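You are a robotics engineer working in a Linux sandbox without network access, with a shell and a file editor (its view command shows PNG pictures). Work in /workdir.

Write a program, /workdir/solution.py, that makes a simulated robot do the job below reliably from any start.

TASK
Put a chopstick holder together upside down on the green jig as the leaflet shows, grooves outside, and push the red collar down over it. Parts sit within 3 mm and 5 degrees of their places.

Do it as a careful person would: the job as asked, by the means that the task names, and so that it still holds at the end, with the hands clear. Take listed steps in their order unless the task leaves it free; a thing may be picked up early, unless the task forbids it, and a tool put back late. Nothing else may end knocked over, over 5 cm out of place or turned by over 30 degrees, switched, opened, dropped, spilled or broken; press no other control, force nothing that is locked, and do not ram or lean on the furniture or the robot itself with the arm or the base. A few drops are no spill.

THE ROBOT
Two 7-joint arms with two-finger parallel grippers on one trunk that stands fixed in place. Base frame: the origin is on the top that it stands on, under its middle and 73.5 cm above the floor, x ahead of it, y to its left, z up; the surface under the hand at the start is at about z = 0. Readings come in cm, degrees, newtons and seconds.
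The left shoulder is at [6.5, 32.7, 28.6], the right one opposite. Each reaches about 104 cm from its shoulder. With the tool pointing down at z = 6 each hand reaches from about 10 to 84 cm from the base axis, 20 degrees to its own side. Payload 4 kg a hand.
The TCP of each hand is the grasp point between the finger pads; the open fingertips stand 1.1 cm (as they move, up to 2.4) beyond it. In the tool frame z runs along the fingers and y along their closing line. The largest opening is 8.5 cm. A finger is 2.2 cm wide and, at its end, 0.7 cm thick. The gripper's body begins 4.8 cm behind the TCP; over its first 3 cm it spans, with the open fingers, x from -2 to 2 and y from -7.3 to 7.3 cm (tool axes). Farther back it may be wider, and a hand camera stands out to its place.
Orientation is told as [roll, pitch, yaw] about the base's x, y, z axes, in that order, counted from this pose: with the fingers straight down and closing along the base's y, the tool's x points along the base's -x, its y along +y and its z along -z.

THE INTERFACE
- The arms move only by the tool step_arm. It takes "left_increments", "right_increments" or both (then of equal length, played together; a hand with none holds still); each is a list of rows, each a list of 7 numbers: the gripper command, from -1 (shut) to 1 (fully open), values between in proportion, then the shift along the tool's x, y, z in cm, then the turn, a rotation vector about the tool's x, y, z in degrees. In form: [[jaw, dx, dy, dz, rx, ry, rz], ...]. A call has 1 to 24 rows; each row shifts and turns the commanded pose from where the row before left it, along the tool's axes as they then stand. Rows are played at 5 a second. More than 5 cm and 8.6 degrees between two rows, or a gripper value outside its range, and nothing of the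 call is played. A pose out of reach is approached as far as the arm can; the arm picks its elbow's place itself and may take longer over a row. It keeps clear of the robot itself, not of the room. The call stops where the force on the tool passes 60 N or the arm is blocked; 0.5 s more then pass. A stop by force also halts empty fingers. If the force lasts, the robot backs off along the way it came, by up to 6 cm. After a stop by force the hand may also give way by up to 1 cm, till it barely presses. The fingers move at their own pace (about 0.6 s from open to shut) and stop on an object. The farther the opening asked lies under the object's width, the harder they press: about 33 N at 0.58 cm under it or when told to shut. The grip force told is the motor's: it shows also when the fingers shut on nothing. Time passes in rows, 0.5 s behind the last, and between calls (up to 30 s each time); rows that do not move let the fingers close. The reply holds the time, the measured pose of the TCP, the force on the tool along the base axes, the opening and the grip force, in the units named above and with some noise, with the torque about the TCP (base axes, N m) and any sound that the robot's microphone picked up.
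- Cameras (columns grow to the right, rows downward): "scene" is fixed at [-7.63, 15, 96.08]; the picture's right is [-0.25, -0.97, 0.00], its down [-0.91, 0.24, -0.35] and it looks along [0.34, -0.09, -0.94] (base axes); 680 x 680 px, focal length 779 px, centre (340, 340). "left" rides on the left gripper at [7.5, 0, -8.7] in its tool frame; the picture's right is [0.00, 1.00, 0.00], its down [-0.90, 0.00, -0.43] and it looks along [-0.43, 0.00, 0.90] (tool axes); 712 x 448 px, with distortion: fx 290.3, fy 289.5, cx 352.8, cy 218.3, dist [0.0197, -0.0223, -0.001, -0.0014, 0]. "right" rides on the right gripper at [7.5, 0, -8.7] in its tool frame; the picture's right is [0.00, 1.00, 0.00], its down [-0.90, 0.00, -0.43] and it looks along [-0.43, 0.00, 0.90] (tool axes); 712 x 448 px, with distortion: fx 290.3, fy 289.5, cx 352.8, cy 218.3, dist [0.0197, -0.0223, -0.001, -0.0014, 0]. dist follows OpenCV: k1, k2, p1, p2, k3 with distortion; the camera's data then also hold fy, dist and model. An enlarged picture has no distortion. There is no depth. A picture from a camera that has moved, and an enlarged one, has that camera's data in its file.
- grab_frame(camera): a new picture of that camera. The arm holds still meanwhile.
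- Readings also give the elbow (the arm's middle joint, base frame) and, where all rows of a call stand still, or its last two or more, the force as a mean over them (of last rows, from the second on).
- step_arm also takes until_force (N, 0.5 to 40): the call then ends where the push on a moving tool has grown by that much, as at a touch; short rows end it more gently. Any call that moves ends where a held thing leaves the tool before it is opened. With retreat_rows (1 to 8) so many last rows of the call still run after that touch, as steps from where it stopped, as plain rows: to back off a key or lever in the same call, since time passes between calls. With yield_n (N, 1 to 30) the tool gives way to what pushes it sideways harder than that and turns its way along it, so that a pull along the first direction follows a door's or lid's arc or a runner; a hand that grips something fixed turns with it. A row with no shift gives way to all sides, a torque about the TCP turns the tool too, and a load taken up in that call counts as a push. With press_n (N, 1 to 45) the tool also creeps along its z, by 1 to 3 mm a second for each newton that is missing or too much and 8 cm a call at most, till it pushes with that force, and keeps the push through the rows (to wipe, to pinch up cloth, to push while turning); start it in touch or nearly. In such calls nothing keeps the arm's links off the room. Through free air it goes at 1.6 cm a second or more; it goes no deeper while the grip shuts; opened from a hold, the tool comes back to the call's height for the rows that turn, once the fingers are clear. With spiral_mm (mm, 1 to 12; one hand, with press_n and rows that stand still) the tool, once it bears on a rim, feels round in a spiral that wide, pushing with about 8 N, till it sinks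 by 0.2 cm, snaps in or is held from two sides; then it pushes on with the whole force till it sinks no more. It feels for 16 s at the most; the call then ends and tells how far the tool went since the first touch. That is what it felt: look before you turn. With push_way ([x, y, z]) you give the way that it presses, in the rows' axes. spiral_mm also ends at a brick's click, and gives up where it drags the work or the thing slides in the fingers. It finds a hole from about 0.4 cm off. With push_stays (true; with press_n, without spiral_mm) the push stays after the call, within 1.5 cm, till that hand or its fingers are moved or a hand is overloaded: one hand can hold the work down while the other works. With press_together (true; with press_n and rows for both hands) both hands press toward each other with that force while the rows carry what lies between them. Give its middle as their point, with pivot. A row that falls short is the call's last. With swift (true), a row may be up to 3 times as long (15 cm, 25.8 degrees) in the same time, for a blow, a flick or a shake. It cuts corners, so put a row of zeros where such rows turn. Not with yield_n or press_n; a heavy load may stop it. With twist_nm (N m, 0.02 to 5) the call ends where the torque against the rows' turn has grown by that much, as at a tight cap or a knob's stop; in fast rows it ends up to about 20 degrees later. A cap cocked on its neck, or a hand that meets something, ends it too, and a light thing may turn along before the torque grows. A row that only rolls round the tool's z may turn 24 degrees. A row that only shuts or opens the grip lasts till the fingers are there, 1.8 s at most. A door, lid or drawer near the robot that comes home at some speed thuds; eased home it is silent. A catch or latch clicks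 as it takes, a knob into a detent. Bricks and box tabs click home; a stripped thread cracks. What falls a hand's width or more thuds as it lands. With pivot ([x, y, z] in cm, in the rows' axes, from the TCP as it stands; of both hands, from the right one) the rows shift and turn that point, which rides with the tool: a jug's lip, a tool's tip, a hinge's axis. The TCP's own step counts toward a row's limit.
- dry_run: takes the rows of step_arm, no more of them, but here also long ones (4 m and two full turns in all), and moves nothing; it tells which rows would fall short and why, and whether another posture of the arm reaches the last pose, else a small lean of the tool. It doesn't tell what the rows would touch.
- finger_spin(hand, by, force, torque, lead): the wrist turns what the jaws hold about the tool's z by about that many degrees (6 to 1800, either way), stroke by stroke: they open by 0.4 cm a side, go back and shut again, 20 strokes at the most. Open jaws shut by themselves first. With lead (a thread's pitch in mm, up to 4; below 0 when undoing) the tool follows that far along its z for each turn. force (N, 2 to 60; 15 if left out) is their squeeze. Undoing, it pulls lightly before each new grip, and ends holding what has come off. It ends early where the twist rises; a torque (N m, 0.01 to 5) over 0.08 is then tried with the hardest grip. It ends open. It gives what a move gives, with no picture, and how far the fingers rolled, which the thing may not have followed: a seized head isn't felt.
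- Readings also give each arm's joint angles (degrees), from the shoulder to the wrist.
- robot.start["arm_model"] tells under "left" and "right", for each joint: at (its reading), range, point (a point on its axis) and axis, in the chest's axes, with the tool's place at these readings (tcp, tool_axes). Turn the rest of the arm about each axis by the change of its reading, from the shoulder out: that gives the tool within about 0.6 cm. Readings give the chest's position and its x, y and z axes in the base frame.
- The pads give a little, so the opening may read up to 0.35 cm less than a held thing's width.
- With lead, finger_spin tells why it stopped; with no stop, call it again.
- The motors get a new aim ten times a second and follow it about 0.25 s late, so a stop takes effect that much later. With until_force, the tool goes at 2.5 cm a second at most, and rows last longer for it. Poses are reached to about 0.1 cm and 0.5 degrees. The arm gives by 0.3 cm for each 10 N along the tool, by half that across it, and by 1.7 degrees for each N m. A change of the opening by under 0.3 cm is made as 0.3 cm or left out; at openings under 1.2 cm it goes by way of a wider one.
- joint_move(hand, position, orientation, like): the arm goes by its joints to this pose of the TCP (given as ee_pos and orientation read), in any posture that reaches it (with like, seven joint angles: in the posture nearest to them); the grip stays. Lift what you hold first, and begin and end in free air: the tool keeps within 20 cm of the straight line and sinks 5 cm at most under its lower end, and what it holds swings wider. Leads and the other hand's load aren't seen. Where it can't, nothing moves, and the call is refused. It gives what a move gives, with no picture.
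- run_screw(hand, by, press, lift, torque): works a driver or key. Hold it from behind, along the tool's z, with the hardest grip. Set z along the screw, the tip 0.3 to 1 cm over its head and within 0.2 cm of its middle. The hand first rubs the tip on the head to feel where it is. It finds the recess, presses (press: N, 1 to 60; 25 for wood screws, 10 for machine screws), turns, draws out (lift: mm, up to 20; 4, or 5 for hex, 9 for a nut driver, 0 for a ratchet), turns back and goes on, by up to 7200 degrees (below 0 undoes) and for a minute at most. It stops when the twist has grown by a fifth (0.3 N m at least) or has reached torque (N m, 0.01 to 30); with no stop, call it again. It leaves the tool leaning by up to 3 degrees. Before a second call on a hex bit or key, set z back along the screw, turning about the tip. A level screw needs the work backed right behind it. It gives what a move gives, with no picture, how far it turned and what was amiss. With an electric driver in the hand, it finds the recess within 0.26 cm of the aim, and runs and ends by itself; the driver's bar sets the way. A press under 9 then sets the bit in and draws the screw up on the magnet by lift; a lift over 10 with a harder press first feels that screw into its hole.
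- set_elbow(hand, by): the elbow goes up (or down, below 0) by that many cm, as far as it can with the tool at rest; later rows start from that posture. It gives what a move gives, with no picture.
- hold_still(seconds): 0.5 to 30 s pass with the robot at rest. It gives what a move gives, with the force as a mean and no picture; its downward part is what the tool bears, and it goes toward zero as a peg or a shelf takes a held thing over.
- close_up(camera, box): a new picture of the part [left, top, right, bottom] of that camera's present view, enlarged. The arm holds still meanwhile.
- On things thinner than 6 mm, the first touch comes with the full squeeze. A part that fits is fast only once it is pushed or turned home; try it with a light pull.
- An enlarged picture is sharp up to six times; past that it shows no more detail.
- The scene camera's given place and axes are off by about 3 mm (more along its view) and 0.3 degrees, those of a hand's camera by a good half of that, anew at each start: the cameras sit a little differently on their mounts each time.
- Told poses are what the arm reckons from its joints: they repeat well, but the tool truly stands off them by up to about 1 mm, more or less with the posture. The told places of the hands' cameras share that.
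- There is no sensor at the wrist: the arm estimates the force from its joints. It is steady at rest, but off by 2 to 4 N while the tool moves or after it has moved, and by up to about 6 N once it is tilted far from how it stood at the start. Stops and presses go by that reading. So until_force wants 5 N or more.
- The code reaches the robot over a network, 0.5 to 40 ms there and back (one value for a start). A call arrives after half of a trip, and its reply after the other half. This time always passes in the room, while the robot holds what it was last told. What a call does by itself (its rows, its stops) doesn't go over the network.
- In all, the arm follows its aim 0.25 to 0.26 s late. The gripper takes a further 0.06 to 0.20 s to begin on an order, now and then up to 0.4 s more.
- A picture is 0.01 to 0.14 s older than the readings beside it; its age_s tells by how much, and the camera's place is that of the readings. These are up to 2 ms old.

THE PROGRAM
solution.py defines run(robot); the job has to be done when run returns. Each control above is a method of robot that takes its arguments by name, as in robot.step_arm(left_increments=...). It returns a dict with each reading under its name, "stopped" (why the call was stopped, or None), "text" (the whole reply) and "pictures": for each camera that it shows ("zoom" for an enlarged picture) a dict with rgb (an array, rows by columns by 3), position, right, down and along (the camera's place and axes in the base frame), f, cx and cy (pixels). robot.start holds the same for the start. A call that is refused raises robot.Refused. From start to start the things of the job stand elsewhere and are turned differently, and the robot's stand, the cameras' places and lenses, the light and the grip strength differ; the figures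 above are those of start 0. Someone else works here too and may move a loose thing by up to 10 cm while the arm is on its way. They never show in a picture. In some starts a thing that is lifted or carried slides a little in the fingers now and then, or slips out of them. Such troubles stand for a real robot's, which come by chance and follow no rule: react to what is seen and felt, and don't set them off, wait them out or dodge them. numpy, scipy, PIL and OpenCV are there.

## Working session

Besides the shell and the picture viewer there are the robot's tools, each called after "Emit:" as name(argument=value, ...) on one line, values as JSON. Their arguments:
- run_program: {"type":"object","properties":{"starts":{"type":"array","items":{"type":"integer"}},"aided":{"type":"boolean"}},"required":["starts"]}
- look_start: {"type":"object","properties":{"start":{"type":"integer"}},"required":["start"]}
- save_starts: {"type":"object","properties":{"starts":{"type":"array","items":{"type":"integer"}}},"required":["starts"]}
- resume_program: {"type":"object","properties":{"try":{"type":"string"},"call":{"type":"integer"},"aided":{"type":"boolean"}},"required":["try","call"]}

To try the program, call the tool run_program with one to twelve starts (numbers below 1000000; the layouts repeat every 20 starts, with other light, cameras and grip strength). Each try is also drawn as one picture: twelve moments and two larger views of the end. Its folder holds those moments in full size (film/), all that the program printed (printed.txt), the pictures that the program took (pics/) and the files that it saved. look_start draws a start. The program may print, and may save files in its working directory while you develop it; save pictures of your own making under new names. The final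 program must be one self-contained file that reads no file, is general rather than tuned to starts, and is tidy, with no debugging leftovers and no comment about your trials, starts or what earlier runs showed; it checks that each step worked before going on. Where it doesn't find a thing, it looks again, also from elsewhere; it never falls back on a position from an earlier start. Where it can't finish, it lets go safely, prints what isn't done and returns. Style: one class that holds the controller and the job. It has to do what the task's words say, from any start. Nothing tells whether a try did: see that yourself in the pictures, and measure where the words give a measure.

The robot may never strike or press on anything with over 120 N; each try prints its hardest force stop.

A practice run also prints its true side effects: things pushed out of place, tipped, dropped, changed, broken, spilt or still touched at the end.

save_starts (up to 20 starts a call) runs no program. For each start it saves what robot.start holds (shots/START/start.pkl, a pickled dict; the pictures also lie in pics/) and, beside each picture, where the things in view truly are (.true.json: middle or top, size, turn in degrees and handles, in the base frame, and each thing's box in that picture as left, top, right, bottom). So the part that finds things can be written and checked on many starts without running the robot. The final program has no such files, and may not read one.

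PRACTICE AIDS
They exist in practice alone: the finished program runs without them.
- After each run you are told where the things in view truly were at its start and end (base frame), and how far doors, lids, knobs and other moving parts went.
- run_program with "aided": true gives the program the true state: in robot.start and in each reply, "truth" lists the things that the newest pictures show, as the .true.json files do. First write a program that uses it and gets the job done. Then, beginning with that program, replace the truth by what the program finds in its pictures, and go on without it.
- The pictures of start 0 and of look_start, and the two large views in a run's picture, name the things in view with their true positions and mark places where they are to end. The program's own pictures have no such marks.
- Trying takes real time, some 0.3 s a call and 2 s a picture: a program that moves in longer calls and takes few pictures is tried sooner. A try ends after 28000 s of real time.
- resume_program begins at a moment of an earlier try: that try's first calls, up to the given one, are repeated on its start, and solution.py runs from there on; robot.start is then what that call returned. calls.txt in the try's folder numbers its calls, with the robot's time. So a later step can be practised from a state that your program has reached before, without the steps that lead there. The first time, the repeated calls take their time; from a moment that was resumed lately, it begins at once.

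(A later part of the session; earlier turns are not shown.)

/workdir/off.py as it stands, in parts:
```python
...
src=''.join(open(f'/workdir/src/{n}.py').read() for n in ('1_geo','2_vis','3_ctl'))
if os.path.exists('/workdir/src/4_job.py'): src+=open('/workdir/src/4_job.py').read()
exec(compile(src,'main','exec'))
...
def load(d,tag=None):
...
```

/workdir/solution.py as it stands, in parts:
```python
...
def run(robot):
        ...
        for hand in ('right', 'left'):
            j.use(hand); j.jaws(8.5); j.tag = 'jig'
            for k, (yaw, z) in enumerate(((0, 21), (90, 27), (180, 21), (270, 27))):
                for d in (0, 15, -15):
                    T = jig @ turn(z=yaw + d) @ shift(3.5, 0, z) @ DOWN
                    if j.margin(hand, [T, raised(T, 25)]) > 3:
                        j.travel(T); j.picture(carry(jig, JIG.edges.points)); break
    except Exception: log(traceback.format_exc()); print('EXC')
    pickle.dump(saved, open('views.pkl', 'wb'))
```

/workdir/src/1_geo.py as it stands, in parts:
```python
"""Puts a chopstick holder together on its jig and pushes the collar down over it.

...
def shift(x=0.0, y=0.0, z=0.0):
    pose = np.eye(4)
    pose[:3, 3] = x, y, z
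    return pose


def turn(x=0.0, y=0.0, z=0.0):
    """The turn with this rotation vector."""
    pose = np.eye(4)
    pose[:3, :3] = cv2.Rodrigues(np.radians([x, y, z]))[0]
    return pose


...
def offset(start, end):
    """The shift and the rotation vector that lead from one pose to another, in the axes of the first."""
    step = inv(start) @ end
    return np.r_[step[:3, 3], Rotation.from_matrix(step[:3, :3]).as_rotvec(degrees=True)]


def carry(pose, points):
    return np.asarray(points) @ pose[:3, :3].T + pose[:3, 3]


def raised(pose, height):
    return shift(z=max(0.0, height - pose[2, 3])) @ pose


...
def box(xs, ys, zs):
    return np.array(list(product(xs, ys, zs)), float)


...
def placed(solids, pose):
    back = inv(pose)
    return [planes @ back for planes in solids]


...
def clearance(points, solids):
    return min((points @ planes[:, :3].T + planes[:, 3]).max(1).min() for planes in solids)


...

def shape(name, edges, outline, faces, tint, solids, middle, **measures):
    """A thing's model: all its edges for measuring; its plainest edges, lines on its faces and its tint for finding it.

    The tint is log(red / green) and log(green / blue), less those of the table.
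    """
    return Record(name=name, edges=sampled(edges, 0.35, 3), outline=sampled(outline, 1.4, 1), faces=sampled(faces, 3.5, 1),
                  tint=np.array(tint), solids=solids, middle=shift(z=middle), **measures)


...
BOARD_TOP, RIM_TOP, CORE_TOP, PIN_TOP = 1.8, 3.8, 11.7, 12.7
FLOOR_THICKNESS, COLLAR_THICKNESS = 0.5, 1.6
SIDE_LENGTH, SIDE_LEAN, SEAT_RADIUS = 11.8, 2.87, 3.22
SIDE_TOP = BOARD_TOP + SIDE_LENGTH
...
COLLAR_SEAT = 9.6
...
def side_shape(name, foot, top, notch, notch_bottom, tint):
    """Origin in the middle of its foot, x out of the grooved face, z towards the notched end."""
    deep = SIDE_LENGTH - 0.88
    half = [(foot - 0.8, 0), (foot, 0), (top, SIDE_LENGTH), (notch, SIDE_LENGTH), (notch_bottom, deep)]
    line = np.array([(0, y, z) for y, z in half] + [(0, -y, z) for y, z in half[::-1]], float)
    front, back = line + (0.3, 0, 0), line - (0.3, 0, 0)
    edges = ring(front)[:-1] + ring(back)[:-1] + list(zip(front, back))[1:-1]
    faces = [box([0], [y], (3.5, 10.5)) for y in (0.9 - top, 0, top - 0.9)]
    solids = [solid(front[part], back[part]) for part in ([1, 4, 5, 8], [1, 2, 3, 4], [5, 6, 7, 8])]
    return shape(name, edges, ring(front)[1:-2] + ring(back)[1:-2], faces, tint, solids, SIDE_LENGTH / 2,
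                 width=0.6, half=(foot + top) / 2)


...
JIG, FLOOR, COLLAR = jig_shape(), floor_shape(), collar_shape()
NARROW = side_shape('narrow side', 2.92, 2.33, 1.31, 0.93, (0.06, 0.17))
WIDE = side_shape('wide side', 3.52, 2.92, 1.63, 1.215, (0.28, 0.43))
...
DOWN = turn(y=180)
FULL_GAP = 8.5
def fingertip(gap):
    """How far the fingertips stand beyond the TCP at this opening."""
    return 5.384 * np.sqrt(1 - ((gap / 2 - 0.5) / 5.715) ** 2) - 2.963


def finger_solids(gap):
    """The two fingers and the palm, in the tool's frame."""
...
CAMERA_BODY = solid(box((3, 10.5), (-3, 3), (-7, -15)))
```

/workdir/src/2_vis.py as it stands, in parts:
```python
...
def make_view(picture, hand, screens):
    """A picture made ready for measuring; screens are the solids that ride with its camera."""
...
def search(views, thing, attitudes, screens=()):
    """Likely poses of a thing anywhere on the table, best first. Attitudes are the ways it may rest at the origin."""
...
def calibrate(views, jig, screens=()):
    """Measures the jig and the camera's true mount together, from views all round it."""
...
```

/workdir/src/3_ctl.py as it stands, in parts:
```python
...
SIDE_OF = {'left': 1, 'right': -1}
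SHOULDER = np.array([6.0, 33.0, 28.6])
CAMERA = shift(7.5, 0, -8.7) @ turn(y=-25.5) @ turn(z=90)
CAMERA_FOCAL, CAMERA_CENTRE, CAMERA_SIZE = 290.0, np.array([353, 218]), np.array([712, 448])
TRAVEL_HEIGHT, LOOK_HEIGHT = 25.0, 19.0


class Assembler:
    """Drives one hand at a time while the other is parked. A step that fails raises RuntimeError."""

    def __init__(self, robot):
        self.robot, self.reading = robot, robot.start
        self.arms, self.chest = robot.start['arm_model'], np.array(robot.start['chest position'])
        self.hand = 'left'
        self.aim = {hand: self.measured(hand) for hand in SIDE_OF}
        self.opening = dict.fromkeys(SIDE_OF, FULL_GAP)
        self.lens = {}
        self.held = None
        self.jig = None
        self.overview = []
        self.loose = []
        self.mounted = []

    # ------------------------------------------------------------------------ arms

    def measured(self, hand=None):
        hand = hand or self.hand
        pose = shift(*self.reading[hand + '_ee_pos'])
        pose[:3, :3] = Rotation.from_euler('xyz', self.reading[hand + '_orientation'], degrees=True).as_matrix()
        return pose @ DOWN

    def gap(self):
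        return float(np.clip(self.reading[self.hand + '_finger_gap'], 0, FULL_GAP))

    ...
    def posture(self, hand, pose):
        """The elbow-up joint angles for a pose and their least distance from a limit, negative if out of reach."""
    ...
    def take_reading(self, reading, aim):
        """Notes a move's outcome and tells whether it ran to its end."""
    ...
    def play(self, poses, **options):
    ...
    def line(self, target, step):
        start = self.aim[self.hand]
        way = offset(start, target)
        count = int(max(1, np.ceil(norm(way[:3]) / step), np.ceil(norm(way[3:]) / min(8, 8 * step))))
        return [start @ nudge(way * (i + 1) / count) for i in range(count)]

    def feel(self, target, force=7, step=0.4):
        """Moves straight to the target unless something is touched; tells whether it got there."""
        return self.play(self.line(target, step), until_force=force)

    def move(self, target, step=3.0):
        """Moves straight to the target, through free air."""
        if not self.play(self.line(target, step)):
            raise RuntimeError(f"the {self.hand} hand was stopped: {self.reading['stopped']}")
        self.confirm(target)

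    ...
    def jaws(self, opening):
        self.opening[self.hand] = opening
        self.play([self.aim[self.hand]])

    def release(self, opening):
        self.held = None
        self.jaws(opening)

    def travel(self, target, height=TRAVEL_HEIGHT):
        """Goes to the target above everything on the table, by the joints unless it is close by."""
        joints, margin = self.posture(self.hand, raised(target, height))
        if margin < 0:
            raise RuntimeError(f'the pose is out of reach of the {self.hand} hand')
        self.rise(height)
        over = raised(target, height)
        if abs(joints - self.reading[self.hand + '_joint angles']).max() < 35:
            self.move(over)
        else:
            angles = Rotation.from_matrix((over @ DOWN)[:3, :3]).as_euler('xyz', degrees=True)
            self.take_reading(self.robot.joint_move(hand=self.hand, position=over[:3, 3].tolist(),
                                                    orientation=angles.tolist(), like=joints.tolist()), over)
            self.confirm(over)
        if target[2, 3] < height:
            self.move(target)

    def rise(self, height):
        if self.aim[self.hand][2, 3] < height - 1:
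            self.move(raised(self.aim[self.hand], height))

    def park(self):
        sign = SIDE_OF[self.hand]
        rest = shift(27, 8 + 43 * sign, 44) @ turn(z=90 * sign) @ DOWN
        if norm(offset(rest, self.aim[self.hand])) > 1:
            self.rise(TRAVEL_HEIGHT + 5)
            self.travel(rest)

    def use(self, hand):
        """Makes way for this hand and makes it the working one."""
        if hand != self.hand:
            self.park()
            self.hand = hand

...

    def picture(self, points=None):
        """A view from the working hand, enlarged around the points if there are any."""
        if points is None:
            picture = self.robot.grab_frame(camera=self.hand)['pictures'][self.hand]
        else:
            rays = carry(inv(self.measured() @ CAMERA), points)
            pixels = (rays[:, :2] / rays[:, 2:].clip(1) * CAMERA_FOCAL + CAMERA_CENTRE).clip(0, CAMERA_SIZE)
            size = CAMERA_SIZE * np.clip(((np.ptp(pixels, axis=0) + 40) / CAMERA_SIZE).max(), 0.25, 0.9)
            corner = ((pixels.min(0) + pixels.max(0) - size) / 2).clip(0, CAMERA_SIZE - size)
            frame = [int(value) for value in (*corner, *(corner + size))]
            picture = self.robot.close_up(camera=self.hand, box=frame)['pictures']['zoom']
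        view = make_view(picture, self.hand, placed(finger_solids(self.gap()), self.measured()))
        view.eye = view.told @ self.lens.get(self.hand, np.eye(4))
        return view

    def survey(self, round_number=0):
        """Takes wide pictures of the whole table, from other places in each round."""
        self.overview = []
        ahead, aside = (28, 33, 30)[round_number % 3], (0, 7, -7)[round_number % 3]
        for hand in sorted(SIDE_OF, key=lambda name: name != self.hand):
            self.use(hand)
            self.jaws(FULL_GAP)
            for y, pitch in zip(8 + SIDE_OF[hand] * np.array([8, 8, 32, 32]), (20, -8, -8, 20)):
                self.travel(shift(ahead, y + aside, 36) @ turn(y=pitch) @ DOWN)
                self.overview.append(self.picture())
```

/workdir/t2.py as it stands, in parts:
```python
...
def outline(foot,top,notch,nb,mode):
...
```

View /workdir/v/a.png

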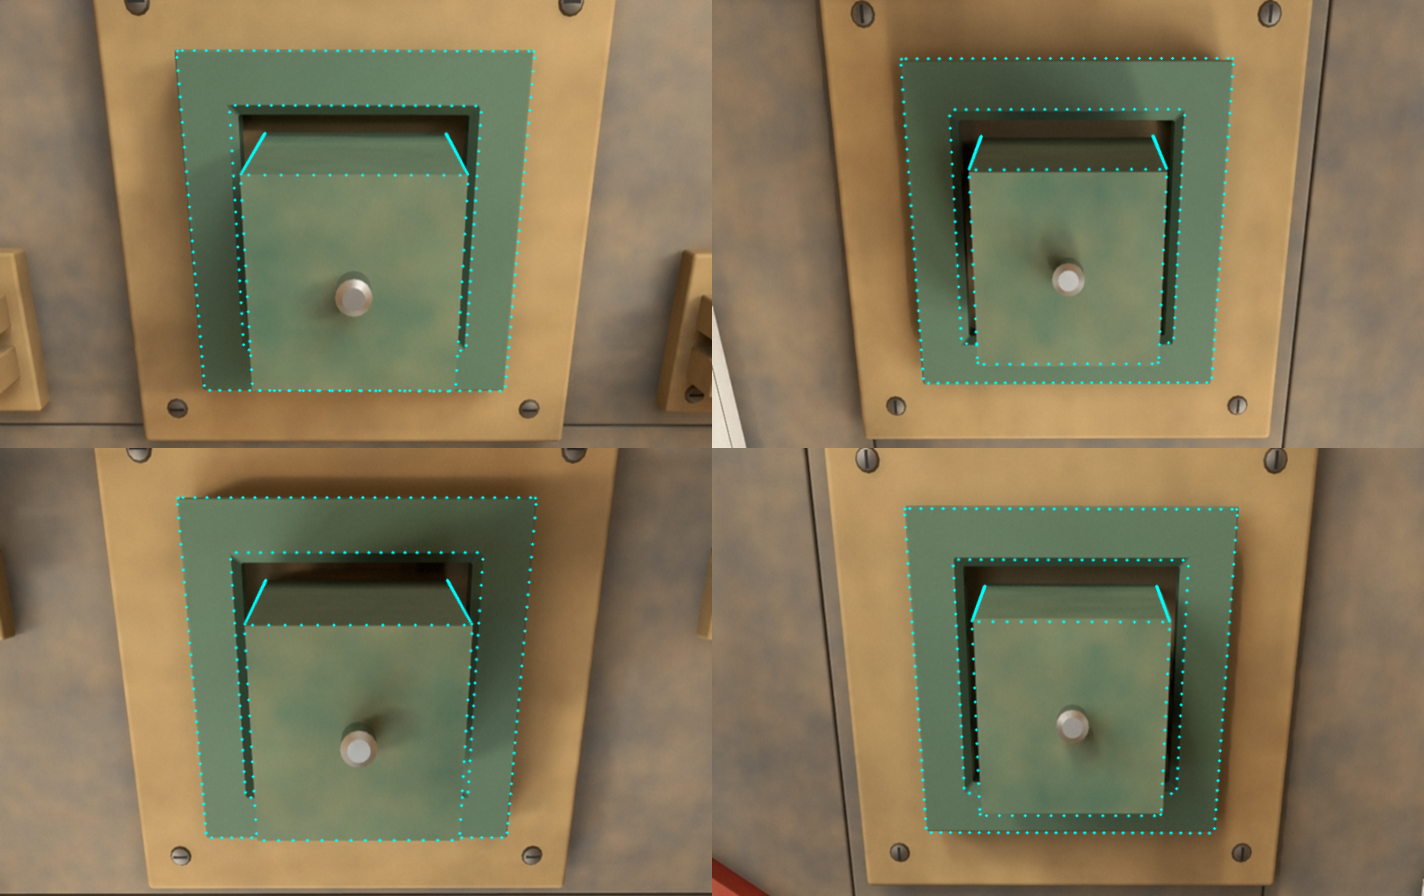

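```bash
cd /workdir && python3 - <<'EOF'
c=open('src/3_ctl.py').read()
a=c.index("    def picture(self")
c=c[:a]+'''    def picture(self, points=None):
        """A view from the working hand at rest, enlarged around the points if there are any."""
        self.take_reading(self.robot.hold_still(seconds=0.5), self.aim[self.hand])
        if points is None:
            self.reading = self.robot.grab_frame(camera=self.hand)
        else:
            rays = carry(inv(self.measured() @ CAMERA), points)
            pixels = (rays[:, :2] / rays[:, 2:].clip(1) * CAMERA_FOCAL + CAMERA_CENTRE).clip(0, CAMERA_SIZE)
            size = CAMERA_SIZE * np.clip(((np.ptp(pixels, axis=0) + 40) / CAMERA_SIZE).max(), 0.25, 0.9)
            corner = ((pixels.min(0) + pixels.max(0) - size) / 2).clip(0, CAMERA_SIZE - size)
            self.reading = self.robot.close_up(camera=self.hand, box=[int(value) for value in (*corner, *(corner + size))])
        picture = self.reading['pictures'][self.hand if points is None else 'zoom']
        view = make_view(picture, self.hand, placed(finger_solids(self.gap()), self.measured()))
        view.eye = view.told @ self.lens.get(self.hand, np.eye(4))
        return view

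    def survey(self):
        """Takes wide pictures of the whole table, from other places each time."""
        ahead, aside = ((28, 0), (33, 7), (30, -7))[self.surveys % 3]
        self.surveys += 1
        self.overview = []
        for hand in sorted(SIDE_OF, key=lambda name: name != self.hand):
            self.use(hand)
            self.jaws(FULL_GAP)
            for out, pitch in (32, 20), (32, -8), (8, -8), (8, 20):
                pose = shift(ahead, 8 + SIDE_OF[hand] * out + aside, 36) @ turn(y=pitch) @ DOWN
                if self.margin(hand, [pose]) > 0:
                    self.travel(pose)
                    self.overview.append(self.picture())

    @staticmethod
    def lookouts(thing, pose, grasp):
        """Two places, with the tool turned as for the grasp, from which the camera sees the thing past the fingers."""
        points = carry(pose, thing.edges.points)
        target = grasp.copy()
        target[:3, 3] = np.average(points, axis=0, weights=1 + points[:, 2] - points[:, 2].min())
        back = max(LOOK_HEIGHT - target[2, 3], 12)
        return [target @ shift(0.2 * back - 5.8, aside, -back) for aside in (-5, 5)]

    def look(self, thing, pose, grasp):
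        views = []
        for lookout in self.lookouts(thing, pose, grasp):
            self.travel(lookout)
            views.append(self.picture(carry(pose, thing.edges.points)))
        return views
'''
c=c.replace('''        self.jig = None
        self.overview = []
''','''        self.jig = None
        self.jig_from = {}
        self.overview = []
        self.surveys = 0
        self.failed_grasps = []
''')
c=c.replace('''        joints, margin = self.posture(self.hand, raised(target, height))
        if margin < 0:
            raise RuntimeError(f'the pose is out of reach of the {self.hand} hand')
        self.rise(height)
        over = raised(target, height)
        if abs(joints - self.reading[self.hand + '_joint angles']).max() < 35:
            self.move(over)
        else:
''','''        here, over = self.aim[self.hand], raised(target, height)
        joints, margin = self.posture(self.hand, over)
        if margin < 0:
            raise RuntimeError(f'the pose is out of reach of the {self.hand} hand')
        near = abs(joints - self.reading[self.hand + '_joint angles']).max() < 35
        if near and not self.held and min(here[2, 3], target[2, 3]) > LOOK_HEIGHT - 1:
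            return self.move(target)
        self.rise(height)
        if near:
            self.move(over)
        else:
''')
open('src/3_ctl.py','w').write(c)
EOF
cat > src/4_job.py <<'EOF'

    # ------------------------------------------------------------------------ finding things

    def find_jig(self):
        for _ in range(3):
            self.survey()
            fit = search(self.overview, JIG, [turn(z=angle) for angle in range(-40, 50, 10)])[0]
            if fit.merit > 0.45:
                self.jig = shift(*fit.pose[:2, 3]) @ turn(z=offset(np.eye(4), fit.pose)[5])
                return
        raise RuntimeError('the jig is not to be seen')

    def prepare(self, hand):
        """Makes this hand the working one. The first time, its camera is calibrated on the jig."""
        self.use(hand)
        for start in 0, 30, 60:
            if hand in self.lens:
                break
            poses = [self.jig @ turn(z=start + 90 * k) @ shift(3.5, 0, (21, 27)[k % 2]) @ DOWN for k in range(4)]
            poses = [pose for pose in poses if self.margin(hand, [pose, raised(pose, TRAVEL_HEIGHT)]) > 1]
            views = []
            for pose in sorted(poses, key=lambda pose: self.posture(hand, pose)[0][6]):
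                self.travel(pose)
                views.append(self.picture(carry(self.jig, JIG.edges.points)))
            fit = calibrate(views, self.jig, self.screens()) if len(views) > 2 else None
            if fit and fit.share > 0.7:
                self.lens[hand], self.jig_from[hand] = fit.lens, fit.pose
        if hand not in self.lens:
            raise RuntimeError(f'the {hand} camera could not measure the jig')
        self.jig = self.jig_from[hand]

    def screens(self, jig=False):
        """The solids of the parts on the jig, and on request those of the jig itself."""
        parts = self.mounted + [Record(thing=JIG, rest=np.eye(4))] * jig
        return [planes for part in parts for planes in placed(part.thing.solids, self.jig @ part.rest)]

    @staticmethod
    def attitudes(thing):
        """The ways in which a thing may rest on its stand or on the table."""
        if thing is FLOOR:
            return [shift(z=z) @ turn(z=angle) for z in (0, 1.6) for angle in range(0, 90, 15)]
        if thing is COLLAR:
            return [turn(z=angle) for angle in range(0, 180, 10)]
        return [shift(z=1.2) @ turn(z=angle) for angle in range(0, 180, 15)]

    def take_stock(self, things):
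        """Notes where the overview shows these things, away from the jig."""
        self.loose = []
        for thing in things:
            for fit in search(self.overview, thing, self.attitudes(thing), self.screens(jig=True)):
                if fit.merit > 0.33 and norm((inv(self.jig) @ fit.pose @ thing.middle)[:2, 3]) > 4:
                    self.loose.append(Record(thing=thing, pose=fit.pose, merit=fit.merit))

    def examine(self, thing, pose, grasp):
        """Measures a loose thing from close by; None if it is not there."""
        views, steps = self.look(thing, pose, grasp), np.linspace(-0.6, 0.6, 7)
        fit = match(views, thing, pose, shift(*(pose @ thing.middle)[:3, 3]),
                    (steps, steps, (-0.2, 0, 0.2), [0], [0], (-3, 0, 3)), (1, 1, 0.3, 2, 2, 5), self.screens(jig=True))
        return self.grooves_first(views, thing, fit.pose) if fit.share > 0.55 else None

    @staticmethod
    def grooves_first(views, thing, pose):
        """A side's pose turned so that x points out of the grooved face."""
        if thing not in (NARROW, WIDE):
            return pose
        poses = pose, pose @ turn(z=180)
        contrasts = [groove_contrast(views, thing, option) for option in poses]
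        return poses[np.argmax([0.05 if contrast is None else contrast for contrast in contrasts])]

    def inspect(self, thing, seat, grasp):
        """Measures a part on the jig; None if it is not there."""
        pose = self.jig @ seat
        views, steps = self.look(thing, pose, pose @ grasp), np.linspace(-0.3, 0.3, 3)
        if thing is FLOOR:
            trials, slack = (steps, steps, (0, 0.5, 1), [0], [0], range(-12, 13, 3)), (1, 1, 1, 3, 3, 5)
        elif thing is COLLAR:
            trials, slack = ([0], [0], np.arange(-1, 3, 0.2), (-3, 0, 3), (-3, 0, 3), [0]), (0.5, 0.5, 1, 3, 3, 2)
        else:
            trials = ([0], steps, np.arange(0, 1.3, 0.3), np.arange(-6, 7, 1.5), np.arange(0, 3.6, 0.7), [0])
            slack = (0.15, 0.5, 0.5, 3, 3, 2)
        fit = match(views, thing, pose, pose, trials, slack, self.screens(jig=True))
        return self.grooves_first(views, thing, fit.pose) if fit.share > 0.5 else None

    # ------------------------------------------------------------------------ picking up

    def grasps(self, thing, pose):
        """Tool poses in a part's frame with their leans. The fingertips stay above what the part rests on."""
        tip = fingertip(thing.width)
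        for lean in 0, -8, 8, -16, 16, -24, 24:
            tool = shift(z=1.1 * np.sin(np.radians(abs(lean)))) @ turn(y=lean) @ shift(z=tip) @ DOWN
            if thing is FLOOR:
                under = np.clip(pose[2, 3] - 0.1, -0.1, 0.7) if pose[2, 3] < CORE_TOP - 1 else -0.08
                options = [turn(z=angle) @ shift(z=-under) for angle in range(0, 360, 90)]
            elif thing is COLLAR:
                options = [turn(z=angle) @ shift(6.4, 0, 0.15) for angle in (0, 180)]
            else:
                depth = 1.3 if norm((inv(self.jig) @ pose)[:2, 3]) < 5 else 2.1
                options = [turn(z=angle) @ shift(-0.8, 0, SIDE_LENGTH - depth) for angle in (90, -90)]
            for option in options:
                yield option @ tool, abs(lean)

    def obstacles(self, pose):
        """Points on what stands near a part: the jig's tower, the other parts, the mast and the arms' feet."""
        points = [carry(self.jig, box((-3.5, 0, 3.5), (-3.5, 0, 3.5), np.linspace(4, SIDE_TOP, 5))),
                  box((-4, 0, 4, 7.5), (-4, 0, 4), (4, 8, 12))]
        points += [box((1.5, 6, 10.5), np.add(33 * sign, (-4.5, 0, 4.5)), range(4, 33, 4)) for sign in (1, -1)]
        points += [carry(part.pose, part.thing.outline.points) for part in self.loose
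                   if norm(part.pose[:3, 3] - pose[:3, 3]) > 3 and part.merit > 0.45]
        return np.vstack(points)

    def plan(self, thing, pose, seat):
        """The hand, grasp and (of equal ones) seat with the most room for the joints and around the hand."""
        turns = {FLOOR.name: (0, 90, 180, 270), COLLAR.name: (0, 180)}.get(thing.name, (0,))
        body = finger_solids(thing.width + 2)[::2] + [CAMERA_BODY]
        obstacles, best = self.obstacles(pose), None
        for hand, (number, (grasp, lean)) in product(SIDE_OF, enumerate(self.grasps(thing, pose))):
            pick = pose @ grasp
            merit = 2 * min(3, clearance(carry(inv(pick), obstacles), body)) - 0.3 * lean + (hand == self.hand)
            merit -= 0.1 * max(0, norm(pick[:2, 3] - SHOULDER[:2] * (1, SIDE_OF[hand])) - 55)
            merit -= 8 * self.failed_grasps.count((thing.name, hand, number))
            if best and merit + 10 <= best.merit:
                continue
            room = self.margin(hand, [pick, raised(pick, TRAVEL_HEIGHT + 2)] + self.lookouts(thing, pose, pick))
            for angle in turns if room > 1 else ():
                rest = seat @ turn(z=angle)
                put = self.jig @ rest @ grasp
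                least = min(room, self.margin(hand, [put, raised(put, TRAVEL_HEIGHT + 2)]
                                              + self.lookouts(thing, self.jig @ rest, put)))
                if least > 1 and (not best or merit + least > best.merit):
                    best = Record(merit=merit + least, hand=hand, grasp=grasp, seat=rest, key=(thing.name, hand, number))
        if not best:
            raise RuntimeError(f'no hand can reach the {thing.name}')
        return best

    def pick(self, thing, pose, plan):
        grasp = pose @ plan.grasp
        self.failed_grasps.append(plan.key)
        self.travel(raised(shift(z=5) @ grasp, LOOK_HEIGHT))
        self.jaws(thing.width + (2.2 if thing is COLLAR else 1.4))
        self.move(grasp @ shift(z=-3.5))
        if not self.feel(grasp) and norm(offset(grasp, self.measured())[:3]) > 0.25:
            raise RuntimeError(f'the fingers met something on their way to the {thing.name}')
        self.jaws(0)
        if abs(self.gap() - thing.width + 0.05) > 0.25:
            raise RuntimeError(f'the fingers did not close on the {thing.name}')
        self.failed_grasps.pop()
        self.held = Record(thing=thing, grip=inv(plan.grasp), source=pose)
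        self.move(shift(z=3) @ grasp, 1)

    # ------------------------------------------------------------------------ carrying

    def holding_at(self, pose):
        """The tool's pose that brings the held part to this one."""
        return pose @ inv(self.held.grip)

    def measure_grip(self):
        """Measures how the part lies between the fingers now, and tells how far it has moved since the last time."""
        thing, before = self.held.thing, self.held.grip
        view = self.picture(carry(self.measured() @ before, thing.edges.points))
        tool = self.measured()
        pads = tool @ shift(z=fingertip(thing.width) - 0.6)
        across = (-0.2, 0, 0.2) if thing in (NARROW, WIDE) else np.linspace(-0.6, 0.6, 7)
        for tilts in np.arange(-6, 6.1, 0.75), np.arange(-30, 30.1, 1.5):
            fit = match([view], thing, tool @ before, pads, (across, [0], np.arange(-0.3, 1.3, 0.15), [0], tilts, [0]),
                        (0.2, 0.05, 0.5, 0.3, 3, 0.3), self.screens(jig=True))
            if fit.share > 0.55:
                self.held.grip = inv(tool) @ fit.pose
                return norm(carry(self.held.grip, thing.edges.points) - carry(before, thing.edges.points), axis=1).max()
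        raise RuntimeError(f'the {thing.name} is not seen in the hand')

    def hover(self, pose):
        """Holds the part at this pose, going by where it really sits in the hand."""
        for _ in range(3):
            moved = self.measure_grip()
            self.move(self.holding_at(pose), 1)
            if moved < 0.25:
                break

    def bring(self, pose):
        self.travel(self.holding_at(pose), TRAVEL_HEIGHT + 2)
        self.hover(pose)

    def lowest_fingertip(self, tool):
        width = self.held.thing.width
        return carry(inv(self.jig) @ tool, box((-1.1, 1.1), (-width / 2, width / 2), [fingertip(width)]))[:, 2].min()

    def lower(self, pose, force=7):
        """Lowers the held part to this pose and tells whether it got there."""
        target = self.holding_at(pose)
        return self.feel(target, force, 0.3) or norm(offset(target, self.measured())[:3]) < 0.2

    # ------------------------------------------------------------------------ the steps

    def set_floor(self, seat):
        """Threads the floor on the pin as far as the fingers can go, and lets it slide onto the core."""
        over = seat @ shift(z=3)
        self.bring(over)
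        for _ in range(3):
            rest = max(0.03, CORE_TOP + 0.08 - self.lowest_fingertip(self.holding_at(seat)))
            self.move(self.holding_at(seat @ shift(z=1.5)), 0.7)
            if self.lower(seat @ shift(z=rest)):
                self.release(FLOOR.width + 0.8)
                return self.move(shift(z=5) @ self.aim[self.hand], 1.5)
            self.move(self.holding_at(over), 0.7)
            self.hover(over)
        raise RuntimeError('the floor does not go on the pin')

    def set_side(self, seat):
        """Lowers a side into the jig's trough till the inner finger is just over the floor, and leans it on the core."""
        over, upright = seat @ shift(1.2, 0, 3.8), turn(y=1.5)
        self.bring(over)
        for _ in range(3):
            rest = max(0.0, CORE_TOP + FLOOR_THICKNESS + 0.1 - self.lowest_fingertip(self.holding_at(seat)))
            self.move(self.holding_at(seat @ shift(z=2.8) @ upright), 0.7)
            if self.lower(seat @ shift(z=rest + 0.3) @ upright, 9) and self.lower(seat @ shift(z=rest), 9):
                tool = self.holding_at(seat @ shift(z=rest))
                self.release(1.3)
                for inwards in 0.45, 0.1:
                    self.move(seat @ shift(-inwards) @ inv(seat) @ tool, 0.15)
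                return self.move(shift(z=5) @ self.aim[self.hand], 1.5)
            self.move(self.holding_at(seat @ shift(z=2.8) @ upright), 0.7)
            self.move(self.holding_at(over), 0.7)
            self.hover(over)
        raise RuntimeError('the side does not go into the trough')

    def scoop(self, seat, corner):
        """The collar's poses that gather the sides' tops: one corner dips round two sides and draws them in,
        till the opposite corner comes down outside the other two."""
        x, y = corner
        angle = offset(self.jig, seat)[5]
        return [self.jig @ shift(x * out, y * out, SIDE_TOP + height) @ turn(-y * tilt, x * tilt) @ turn(z=angle)
                for out, height, tilt in SCOOP]

    def set_collar(self, seat):
        over = shift(z=SIDE_TOP + 2.5 - COLLAR_SEAT) @ seat
        self.bring(over)
        corners = [corner for corner in ((1, 1), (-1, -1), (1, -1), (-1, 1))
                   if self.margin(self.hand, [self.holding_at(self.scoop(seat, corner)[1])]) > 1]
        for corner in corners + corners[:1]:
            path = self.scoop(seat, corner)
            self.move(self.holding_at(path[0]), 1)
            if all(self.lower(pose, 15) for pose in path[1:]):
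                self.measure_grip()
                miss = offset(path[-1], self.measured() @ self.held.grip)
                if miss[2] < 0.25 and norm(miss[3:5]) < 3:
                    self.lower(shift(z=0.3) @ seat, 8)
                    self.release(COLLAR.width + 1.8)
                    return self.move(shift(z=8) @ self.aim[self.hand], 1.5)
            self.move(shift(z=3) @ self.aim[self.hand], 0.5)
            self.hover(over)
        raise RuntimeError('the collar does not go over the sides')

    def push_collar(self, seat, height):
        """Pushes on the collar's frame with one fingertip on either side of the holder."""
        opening = 7.0
        tools = [seat @ shift(z=COLLAR_THICKNESS + fingertip(opening)) @ turn(z=angle) @ DOWN for angle in range(0, 360, 90)]
        tool = max(tools, key=lambda pose: self.margin(self.hand, [pose, raised(pose, TRAVEL_HEIGHT)])
                   - 0.01 * abs(offset(self.aim[self.hand], pose)[5]))
        self.travel(raised(tool, LOOK_HEIGHT))
        self.jaws(opening)
        self.feel(shift(z=height + 0.4) @ tool, 10, 0.6)
        self.feel(tool, 15, 0.1)
        self.move(raised(self.aim[self.hand], LOOK_HEIGHT), 1.5)

    def is_seated(self, thing, seat, pose):
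        if pose is None:
            return False
        miss = offset(self.jig @ seat, pose)
        if thing is FLOOR:
            return norm(miss[:2]) < 0.2 and abs(miss[2]) < 0.2 and norm(miss[3:]) < 3
        if thing is COLLAR:
            return norm(miss[:2]) < 0.25 and -0.3 < miss[2] < 0.12 and norm(miss[3:]) < 3
        across = offset(self.jig @ seat @ thing.middle, pose @ thing.middle)[1]
        return abs(miss[0]) < 0.2 and abs(across) < 0.2 and miss[2] < 0.2 and abs(miss[3]) < 1.5 and abs(miss[5]) < 3

    def choose_part(self, thing, seat):
        """Of the loose parts of this kind, the clearest one on the seat's side of the jig."""
        parts = [part for part in self.loose if part.thing is thing]
        if not parts:
            raise RuntimeError(f'no {thing.name} is to be seen')
        wanted = np.sign(seat[0, 3] + seat[1, 3])
        part = max(parts, key=lambda part: part.merit + 0.2 * wanted * np.sign((inv(self.jig) @ part.pose)[1, 3]))
        self.loose = [other for other in self.loose if other is not part]
        return part.pose

    def fetch(self, thing, seat):
        """Goes to a loose part and measures it; returns its pose and the plan for it."""
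        while True:
            pose = self.choose_part(thing, seat)
            plan = self.plan(thing, pose, seat)
            self.prepare(plan.hand)
            seen = self.examine(thing, pose, pose @ plan.grasp)
            if seen is not None:
                return seen

    def mount(self, thing, seat, still_loose):
        """Brings one part to its seat and sees that it sits there. After a mishap it is looked for anew."""
        put = {FLOOR.name: self.set_floor, COLLAR.name: self.set_collar}.get(thing.name, self.set_side)
        pose, mishap = None, None
        for _ in range(ATTEMPTS):
            try:
                if pose is None:
                    pose = self.fetch(thing, seat)
                plan = self.plan(thing, pose, seat)
                self.prepare(plan.hand)
                self.pick(thing, pose, plan)
                put(self.jig @ plan.seat)
                pose = self.inspect(thing, plan.seat, plan.grasp)
                for _ in range(3 if thing is COLLAR else 0):
                    if pose is not None and not self.is_seated(thing, plan.seat, pose):
                        self.push_collar(self.jig @ plan.seat, offset(self.jig @ plan.seat, pose)[2])
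                        pose = self.inspect(thing, plan.seat, plan.grasp)
                if self.is_seated(thing, plan.seat, pose):
                    self.mounted.append(Record(thing=thing, rest=inv(self.jig) @ pose))
                    return
                mishap = f'the {thing.name} does not sit in its place'
                if pose is None:
                    raise RuntimeError(mishap)
            except (RuntimeError, self.robot.Refused) as error:
                mishap, pose = error, None
                self.let_go()
                self.survey()
                self.take_stock(still_loose)
        raise RuntimeError(mishap)

    def let_go(self):
        """Sets down what the hand holds where it came from, and takes the hand up and away."""
        try:
            if self.held:
                source, width = self.held.source, self.held.thing.width
                self.travel(self.holding_at(shift(z=3) @ source), TRAVEL_HEIGHT + 2)
                self.lower(source)
                self.release(width + 1.2)
        except (RuntimeError, self.robot.Refused):
            self.held = None
        self.jaws(max(self.opening[self.hand], min(FULL_GAP, self.gap() + 1.2)))
        self.play(self.line(raised(self.aim[self.hand], TRAVEL_HEIGHT), 1.5))

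    def work(self):
        side_seat = shift(SEAT_RADIUS, 0, BOARD_TOP) @ turn(y=-SIDE_LEAN)
        steps = [('the floor', FLOOR, shift(z=CORE_TOP)),
                 ('the left narrow side', NARROW, turn(z=90) @ side_seat),
                 ('the right narrow side', NARROW, turn(z=-90) @ side_seat),
                 ('the near wide side', WIDE, turn(z=180) @ side_seat),
                 ('the far wide side', WIDE, side_seat),
                 ('the collar', COLLAR, shift(z=COLLAR_SEAT) @ turn(z=90))]
        try:
            self.use('right')
            self.find_jig()
            self.take_stock([FLOOR, NARROW, WIDE, COLLAR])
            while steps:
                kinds = {thing.name: thing for _, thing, _ in steps}
                self.mount(*steps[0][1:], kinds.values())
                steps.pop(0)
            print('The holder is put together and the collar is pushed down.')
        except (RuntimeError, self.robot.Refused) as error:
            print(f"Not done: {', '.join(step[0] for step in steps)} ({error}).")
            self.let_go()
        try:
            self.park()
        except (RuntimeError, self.robot.Refused) as error:
            print(f'The hand could not be parked ({error}).')


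def run(robot):
    Assembler(robot).work()
EOF
python3 - <<'EOF'
c=open('/workdir/src/3_ctl.py').read()
c=c.replace("TRAVEL_HEIGHT, LOOK_HEIGHT = 25.0, 19.0\n","""TRAVEL_HEIGHT, LOOK_HEIGHT = 25.0, 19.0
ATTEMPTS = 6

# The collar's way over the sides' tops: shift towards the dipped corner, height over the tops, tilt about each axis.
SCOOP = ((0.5, 1.8, 8.5), (0.5, 0.35, 8.5), (-0.25, 0.35, 8.5), (-0.25, 0.1, 4.2), (-0.22, -0.25, 0), (0, -0.8, 0))
""")
open('/workdir/src/3_ctl.py','w').write(c)
j=open('/workdir/src/4_job.py').read()
j=j.replace("thing not in (NARROW, WIDE)","not thing.grooved").replace("if thing in (NARROW, WIDE)","if thing.grooved")
open('/workdir/src/4_job.py','w').write(j)
g=open('/workdir/src/1_geo.py').read()
g=g.replace("def shape(name, edges, outline, faces, tint, solids, middle, **measures):","def shape(name, edges, outline, faces, tint, solids, middle, width=None, grooved=False):")
g=g.replace("middle=shift(z=middle), **measures)","middle=shift(z=middle), width=width, grooved=grooved)")
g=g.replace("""SIDE_LENGTH / 2,
                 width=0.6, half=(foot + top) / 2)""","SIDE_LENGTH / 2, 0.6, True)")
open('/workdir/src/1_geo.py','w').write(g)
EOF
cat > src/dev.py <<'EOF'


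import pickle, traceback, time, functools
np.set_printoptions(precision=2, suppress=True, linewidth=200)
LOG = open('log.txt', 'w')
def log(*a): print(*a, file=LOG, flush=True)
SAVED, CUR, NOTES = [], {}, []
def _truth(j, thing, pose):
    T = [t for t in (j.reading.get('truth') or []) if thing.name in t['name']]
    if not T or pose is None: return ''
    c = (pose @ thing.middle)[:3, 3]; t = min(T, key=lambda t: norm(c - t['centre']))
    return f"TRUE {np.array(t['centre']) - j.jig[:3, 3]} y{t['yaw']} t{t['tilt']} err {c - t['centre']}"
def _wrap(name, after=None):
    f = getattr(Assembler, name)
    @functools.wraps(f)
    def g(self, *a, **k):
        CUR.setdefault('stack', []).append(name); n = len(SAVED)
        try: r = f(self, *a, **k)
        except Exception as e:
            if not getattr(e, 'seen', 0):
                e.seen = 1; log('  !!', CUR['calls'], self.reading['time'], '/'.join(CUR['stack']), repr(e)[:200]); NOTES.append(str(e)[:60])
                if not isinstance(e, (RuntimeError, self.robot.Refused)): log(traceback.format_exc())
            raise
        finally: CUR['stack'].pop()
        if after: log(f"{CUR['calls']} {self.reading['time']:.0f}s v{n}-{len(SAVED)} {self.hand[0]} {name}", after(self, r, *a, **k))
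        return r
    setattr(Assembler, name, g)
_match = match
def match(views, thing, pose, pivot, trials, slack, screens=()):
    r = _match(views, thing, pose, pivot, trials, slack, screens); CUR['share'] = round(r.share, 2)
    if len(views) < 3: SAVED[-1].setdefault('fits', []).append((thing.name, pose, pivot, r.pose, r.share, list(screens)))
    return r
_gc = groove_contrast
def groove_contrast(*a):
    r = _gc(*a); CUR['g'] = (CUR.get('g', ()) + (r if r is None else round(float(r), 2),))[-2:]; return r
_wrap('examine', lambda j, r, th, p, g: f"{th.name} {CUR['share']} {None if r is None else offset(p, r)} {CUR.get('g')} {_truth(j, th, r)}")
_wrap('inspect', lambda j, r, th, s, g: f"{th.name} {CUR['share']} {None if r is None else offset(j.jig @ s, r)} {CUR.get('g')} ok={j.is_seated(th, s, r)} {_truth(j, th, r)}")
_wrap('measure_grip', lambda j, r: f"{CUR['share']} moved {r:.2f} total {offset(np.eye(4), inv(shift(z=1.7)) @ j.held.grip @ CUR['grasp'] @ shift(z=1.7))} {_truth(j, j.held.thing, j.measured() @ j.held.grip)}")
_wrap('plan', lambda j, r, *a: (CUR.update(grasp=r.grasp), f"{r.key} {r.merit:.1f}")[1])
_wrap('take_stock', lambda j, r, *a: ' '.join(f"{p.thing.name[:4]}{(p.pose @ p.thing.middle)[:3, 3].round(0)}{p.merit:.2f}" for p in j.loose))
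_wrap('pick', lambda j, r, *a: f"gap {j.gap()}")
_wrap('push_collar', lambda j, r, *a: '')
for _n in ('mount', 'fetch', 'prepare', 'survey', 'travel', 'set_floor', 'set_side', 'set_collar', 'bring', 'hover', 'let_go', 'park', 'lower'): _wrap(_n)
def run(robot):
    j = Assembler(robot); CUR['calls'] = 0
    class R:
        def __getattr__(s, n):
            f = getattr(robot, n)
            if n in ('Refused', 'start'): return f
            def g(**k):
                CUR['calls'] += 1; r = f(**k)
                if r.get('stopped'): log('   stop', CUR['calls'], '/'.join(CUR.get('stack', [])[1:]), r[j.hand + '_ee_pos'], r[j.hand + '_force'], r['stopped'][:70])
                for l in r['text'].split('\n'):
                    if 'sound' in l or 'heard' in l: log('   snd', CUR['calls'], l[:100])
                if n in ('grab_frame', 'close_up'):
                    p = dict(r['pictures']['zoom' if n == 'close_up' else k['camera']]); p['rgb'] = cv2.imencode('.png', p['rgb'])[1]
                    SAVED.append(dict(p=p, hand=j.hand, tool=j.measured(), gap=j.gap(), truth=r.get('truth'), lens=j.lens.get(j.hand), jig=j.jig, tag=CUR['stack'][-1]))
                return r
            return g
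    j.robot = R(); t0 = time.process_time()
    try: j.work()
    except Exception: log(traceback.format_exc()); print('EXC')
    log('cpu', round(time.process_time() - t0), 'pics', len(SAVED)); print(NOTES)
    pickle.dump(SAVED, open('views.pkl', 'wb'))
EOF
cat > build.sh <<'EOF'
#!/bin/bash
cd /workdir; cat src/1_geo.py src/2_vis.py src/3_ctl.py src/4_job.py ${@} > solution.py; python3 -m py_compile solution.py && wc -l solution.py
EOF
chmod +x build.sh; ./build.sh src/dev.py
```

```text
1052 solution.py
```

Emit:
run_program(starts=[31,32], aided=true)

```text
start 31: the program ran to its end; ended at 6 s after 5 calls; force stops 0; side effects: none; picture: runs/010_start31/film.png
truly, at the start (base frame, cm): wide side middle [39.0, 13.0, 7.1], turned -90.0 degrees; narrow side middle [39.0, 23.5, 7.1], turned -90.0 degrees; wide side middle [39.0, -21.0, 7.1], turned -90.0 degrees; narrow side middle [39.0, -31.5, 7.1], turned -90.0 degrees; square floor middle [27.0, 15.0, 1.9], turned -70.0 degrees; red collar middle [12.1, -18.0, 0.8], turned -126.0 degrees; leaflet middle [59.1, -5.8, 13.3], turned -87.0 degrees
truly, at the end (base frame, cm): wide side middle [39.0, 13.0, 7.1], turned -90.0 degrees; narrow side middle [39.0, 23.5, 7.1], turned -90.0 degrees; wide side middle [39.0, -21.0, 7.1], turned -90.0 degrees; narrow side middle [39.0, -31.5, 7.1], turned -90.0 degrees; square floor middle [27.0, 15.0, 1.9], turned -70.0 degrees; red collar middle [12.1, -18.0, 0.8], turned -126.0 degrees; leaflet middle [59.1, -5.8, 13.3], turned -87.0 degrees
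EXC
[]

start 32: the program ran to its end; ended at 7 s after 5 calls; force stops 0; side effects: none; picture: runs/010_start32/film.png
truly, at the start (base frame, cm): wide side middle [39.0, 23.0, 7.1], turned -90.0 degrees; narrow side middle [39.0, 33.5, 7.1], turned -90.0 degrees; wide side middle [39.0, -11.0, 7.1], turned -90.0 degrees; narrow side middle [39.0, -21.5, 7.1], turned -90.0 degrees; square floor middle [27.0, 25.0, 1.9], turned -70.0 degrees; red collar middle [21.8, -27.4, 0.8], turned -24.0 degrees; leaflet middle [55.4, 1.2, 13.3], turned -86.0 degrees
truly, at the end (base frame, cm): wide side middle [39.0, 23.0, 7.1], turned -90.0 degrees; narrow side middle [39.0, 33.5, 7.1], turned -90.0 degrees; wide side middle [39.0, -11.0, 7.1], turned -90.0 degrees; narrow side middle [39.0, -21.5, 7.1], turned -90.0 degrees; square floor middle [27.0, 25.0, 1.9], turned -70.0 degrees; red collar middle [21.8, -27.4, 0.8], turned -24.0 degrees
EXC
[]
```

```bash
cd /workdir && tail -12 runs/010_start31/log.txt; wc -l src/*
```

```text
  File "solution.py", line 971, in work
    self.find_jig()
    ~~~~~~~~~~~~~^^
  File "solution.py", line 628, in find_jig
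    self.survey()
    ~~~~~~~~~~~^^
  File "solution.py", line 1009, in g
    e.seen = 1; log('  !!', CUR['calls'], self.reading['time'], '/'.join(CUR['stack']), repr(e)[:200]); NOTES.append(str(e)[:60])
                                          ~~~~~~~~~~~~^^^^^^^^
KeyError: 'time'

cpu 0 pics 1
  193 src/1_geo.py
  213 src/2_vis.py
  216 src/3_ctl.py
  366 src/4_job.py
   64 src/dev.py
   37 src/dev_collect.py
 1089 total
```

```bash
cd /workdir && head -32 runs/010_start31/log.txt | cut -c1-160 | grep -v '^ *[~^]*$' | tail -12; python3 -c "
import pickle; s=pickle.load(open('runs/006_start7/c0.pkl','rb')); print(s.keys())"
```

```text
KeyError: 'right_finger_gap'
During handling of the above exception, another exception occurred:
Traceback (most recent call last):
  File "solution.py", line 1049, in run
    try: j.work()
  File "solution.py", line 971, in work
    self.find_jig()
  File "solution.py", line 628, in find_jig
    self.survey()
  File "solution.py", line 1009, in g
    e.seen = 1; log('  !!', CUR['calls'], self.reading['time'], '/'.join(CUR['stack']), repr(e)[:200]); NOTES.append(str(e)[:60])
KeyError: 'time'
dict_keys(['position', 'right', 'down', 'along', 'f', 'cx', 'cy', 'age_s', 'rgb', 'tool', 'gap', 'truth'])
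```

```bash
cd /workdir && python3 - <<'EOF'
c=open('src/3_ctl.py').read()
c=c.replace("self.reading = self.robot.grab_frame(camera=self.hand)","picture = self.robot.grab_frame(camera=self.hand)['pictures'][self.hand]")
c=c.replace("""            self.reading = self.robot.close_up(camera=self.hand, box=[int(value) for value in (*corner, *(corner + size))])
        picture = self.reading['pictures'][self.hand if points is None else 'zoom']
""","""            frame = [int(value) for value in (*corner, *(corner + size))]
            picture = self.robot.close_up(camera=self.hand, box=frame)['pictures']['zoom']
""")
open('src/3_ctl.py','w').write(c)
d=open('src/dev.py').read()
d=d.replace("(j.reading.get('truth') or [])","(CUR.get('truth') or [])").replace("r = f(**k)\n","r = f(**k); CUR['truth'] = r.get('truth')\n")
open('src/dev.py','w').write(d)
EOF
./build.sh src/dev.py
```

```text
1052 solution.py
```

Emit:
run_program(starts=[31,32], aided=true)

```text
start 31: the program ran to its end; ended at 872 s after 423 calls; force stops 0; side effects: none; picture: runs/011_start31/film.png
truly, at the start (base frame, cm): wide side middle [39.0, 13.0, 7.1], turned -90.0 degrees; narrow side middle [39.0, 23.5, 7.1], turned -90.0 degrees; wide side middle [39.0, -21.0, 7.1], turned -90.0 degrees; narrow side middle [39.0, -31.5, 7.1], turned -90.0 degrees; square floor middle [27.0, 15.0, 1.9], turned -70.0 degrees; red collar middle [12.1, -18.0, 0.8], turned -126.0 degrees; leaflet middle [59.1, -5.8, 13.3], turned -87.0 degrees
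truly, at the end (base frame, cm): wide side middle [39.0, 13.0, 7.1], turned -90.0 degrees; narrow side middle [35.0, -1.1, 7.7], turned 180.0 degrees; wide side middle [39.0, -21.0, 7.1], turned -90.0 degrees; narrow side middle [39.0, -31.5, 7.1], turned -90.0 degrees; square floor middle [35.0, -4.0, 12.0], turned -90.0 degrees; red collar middle [12.1, -18.0, 0.8], turned -126.0 degrees
Not done: the right narrow side, the near wide side, the far wide side, the collar (no narrow side is to be seen).
['no floor is to be seen', 'the floor is not seen in the hand', 'the floor is not seen in the hand', 'no narrow side is to be seen', 'no narrow side is to be seen', 'no narrow side is to be seen', 'no narrow side is to be seen', 'no narrow side is to be seen', 'no narrow side is to be seen', 'no narrow side is to be seen']

start 32: the program ran to its end; ended at 606 s after 278 calls; force stops 0; side effects: none; picture: runs/011_start32/film.png
truly, at the start (base frame, cm): wide side middle [39.0, 23.0, 7.1], turned -90.0 degrees; narrow side middle [39.0, 33.5, 7.1], turned -90.0 degrees; wide side middle [39.0, -11.0, 7.1], turned -90.0 degrees; narrow side middle [39.0, -21.5, 7.1], turned -90.0 degrees; square floor middle [27.0, 25.0, 1.9], turned -70.0 degrees; red collar middle [21.8, -27.4, 0.8], turned -24.0 degrees; leaflet middle [55.4, 1.2, 13.3], turned -86.0 degrees
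truly, at the end (base frame, cm): wide side middle [39.0, 23.0, 7.1], turned -90.0 degrees; narrow side middle [39.0, 33.5, 7.1], turned -90.0 degrees; wide side middle [39.0, -11.0, 7.1], turned -90.0 degrees; narrow side middle [39.0, -21.5, 7.1], turned -90.0 degrees; square floor middle [27.0, 25.0, 1.9], turned -70.0 degrees; red collar middle [21.8, -27.4, 0.8], turned -24.0 degrees
Not done: the floor, the left narrow side, the right narrow side, the near wide side, the far wide side, the collar (no floor is to be seen).
['the pose is out of reach of the right hand', 'no floor is to be seen', 'no floor is to be seen', 'the pose is out of reach of the right hand', 'no floor is to be seen', 'no floor is to be seen', 'no floor is to be seen']
```

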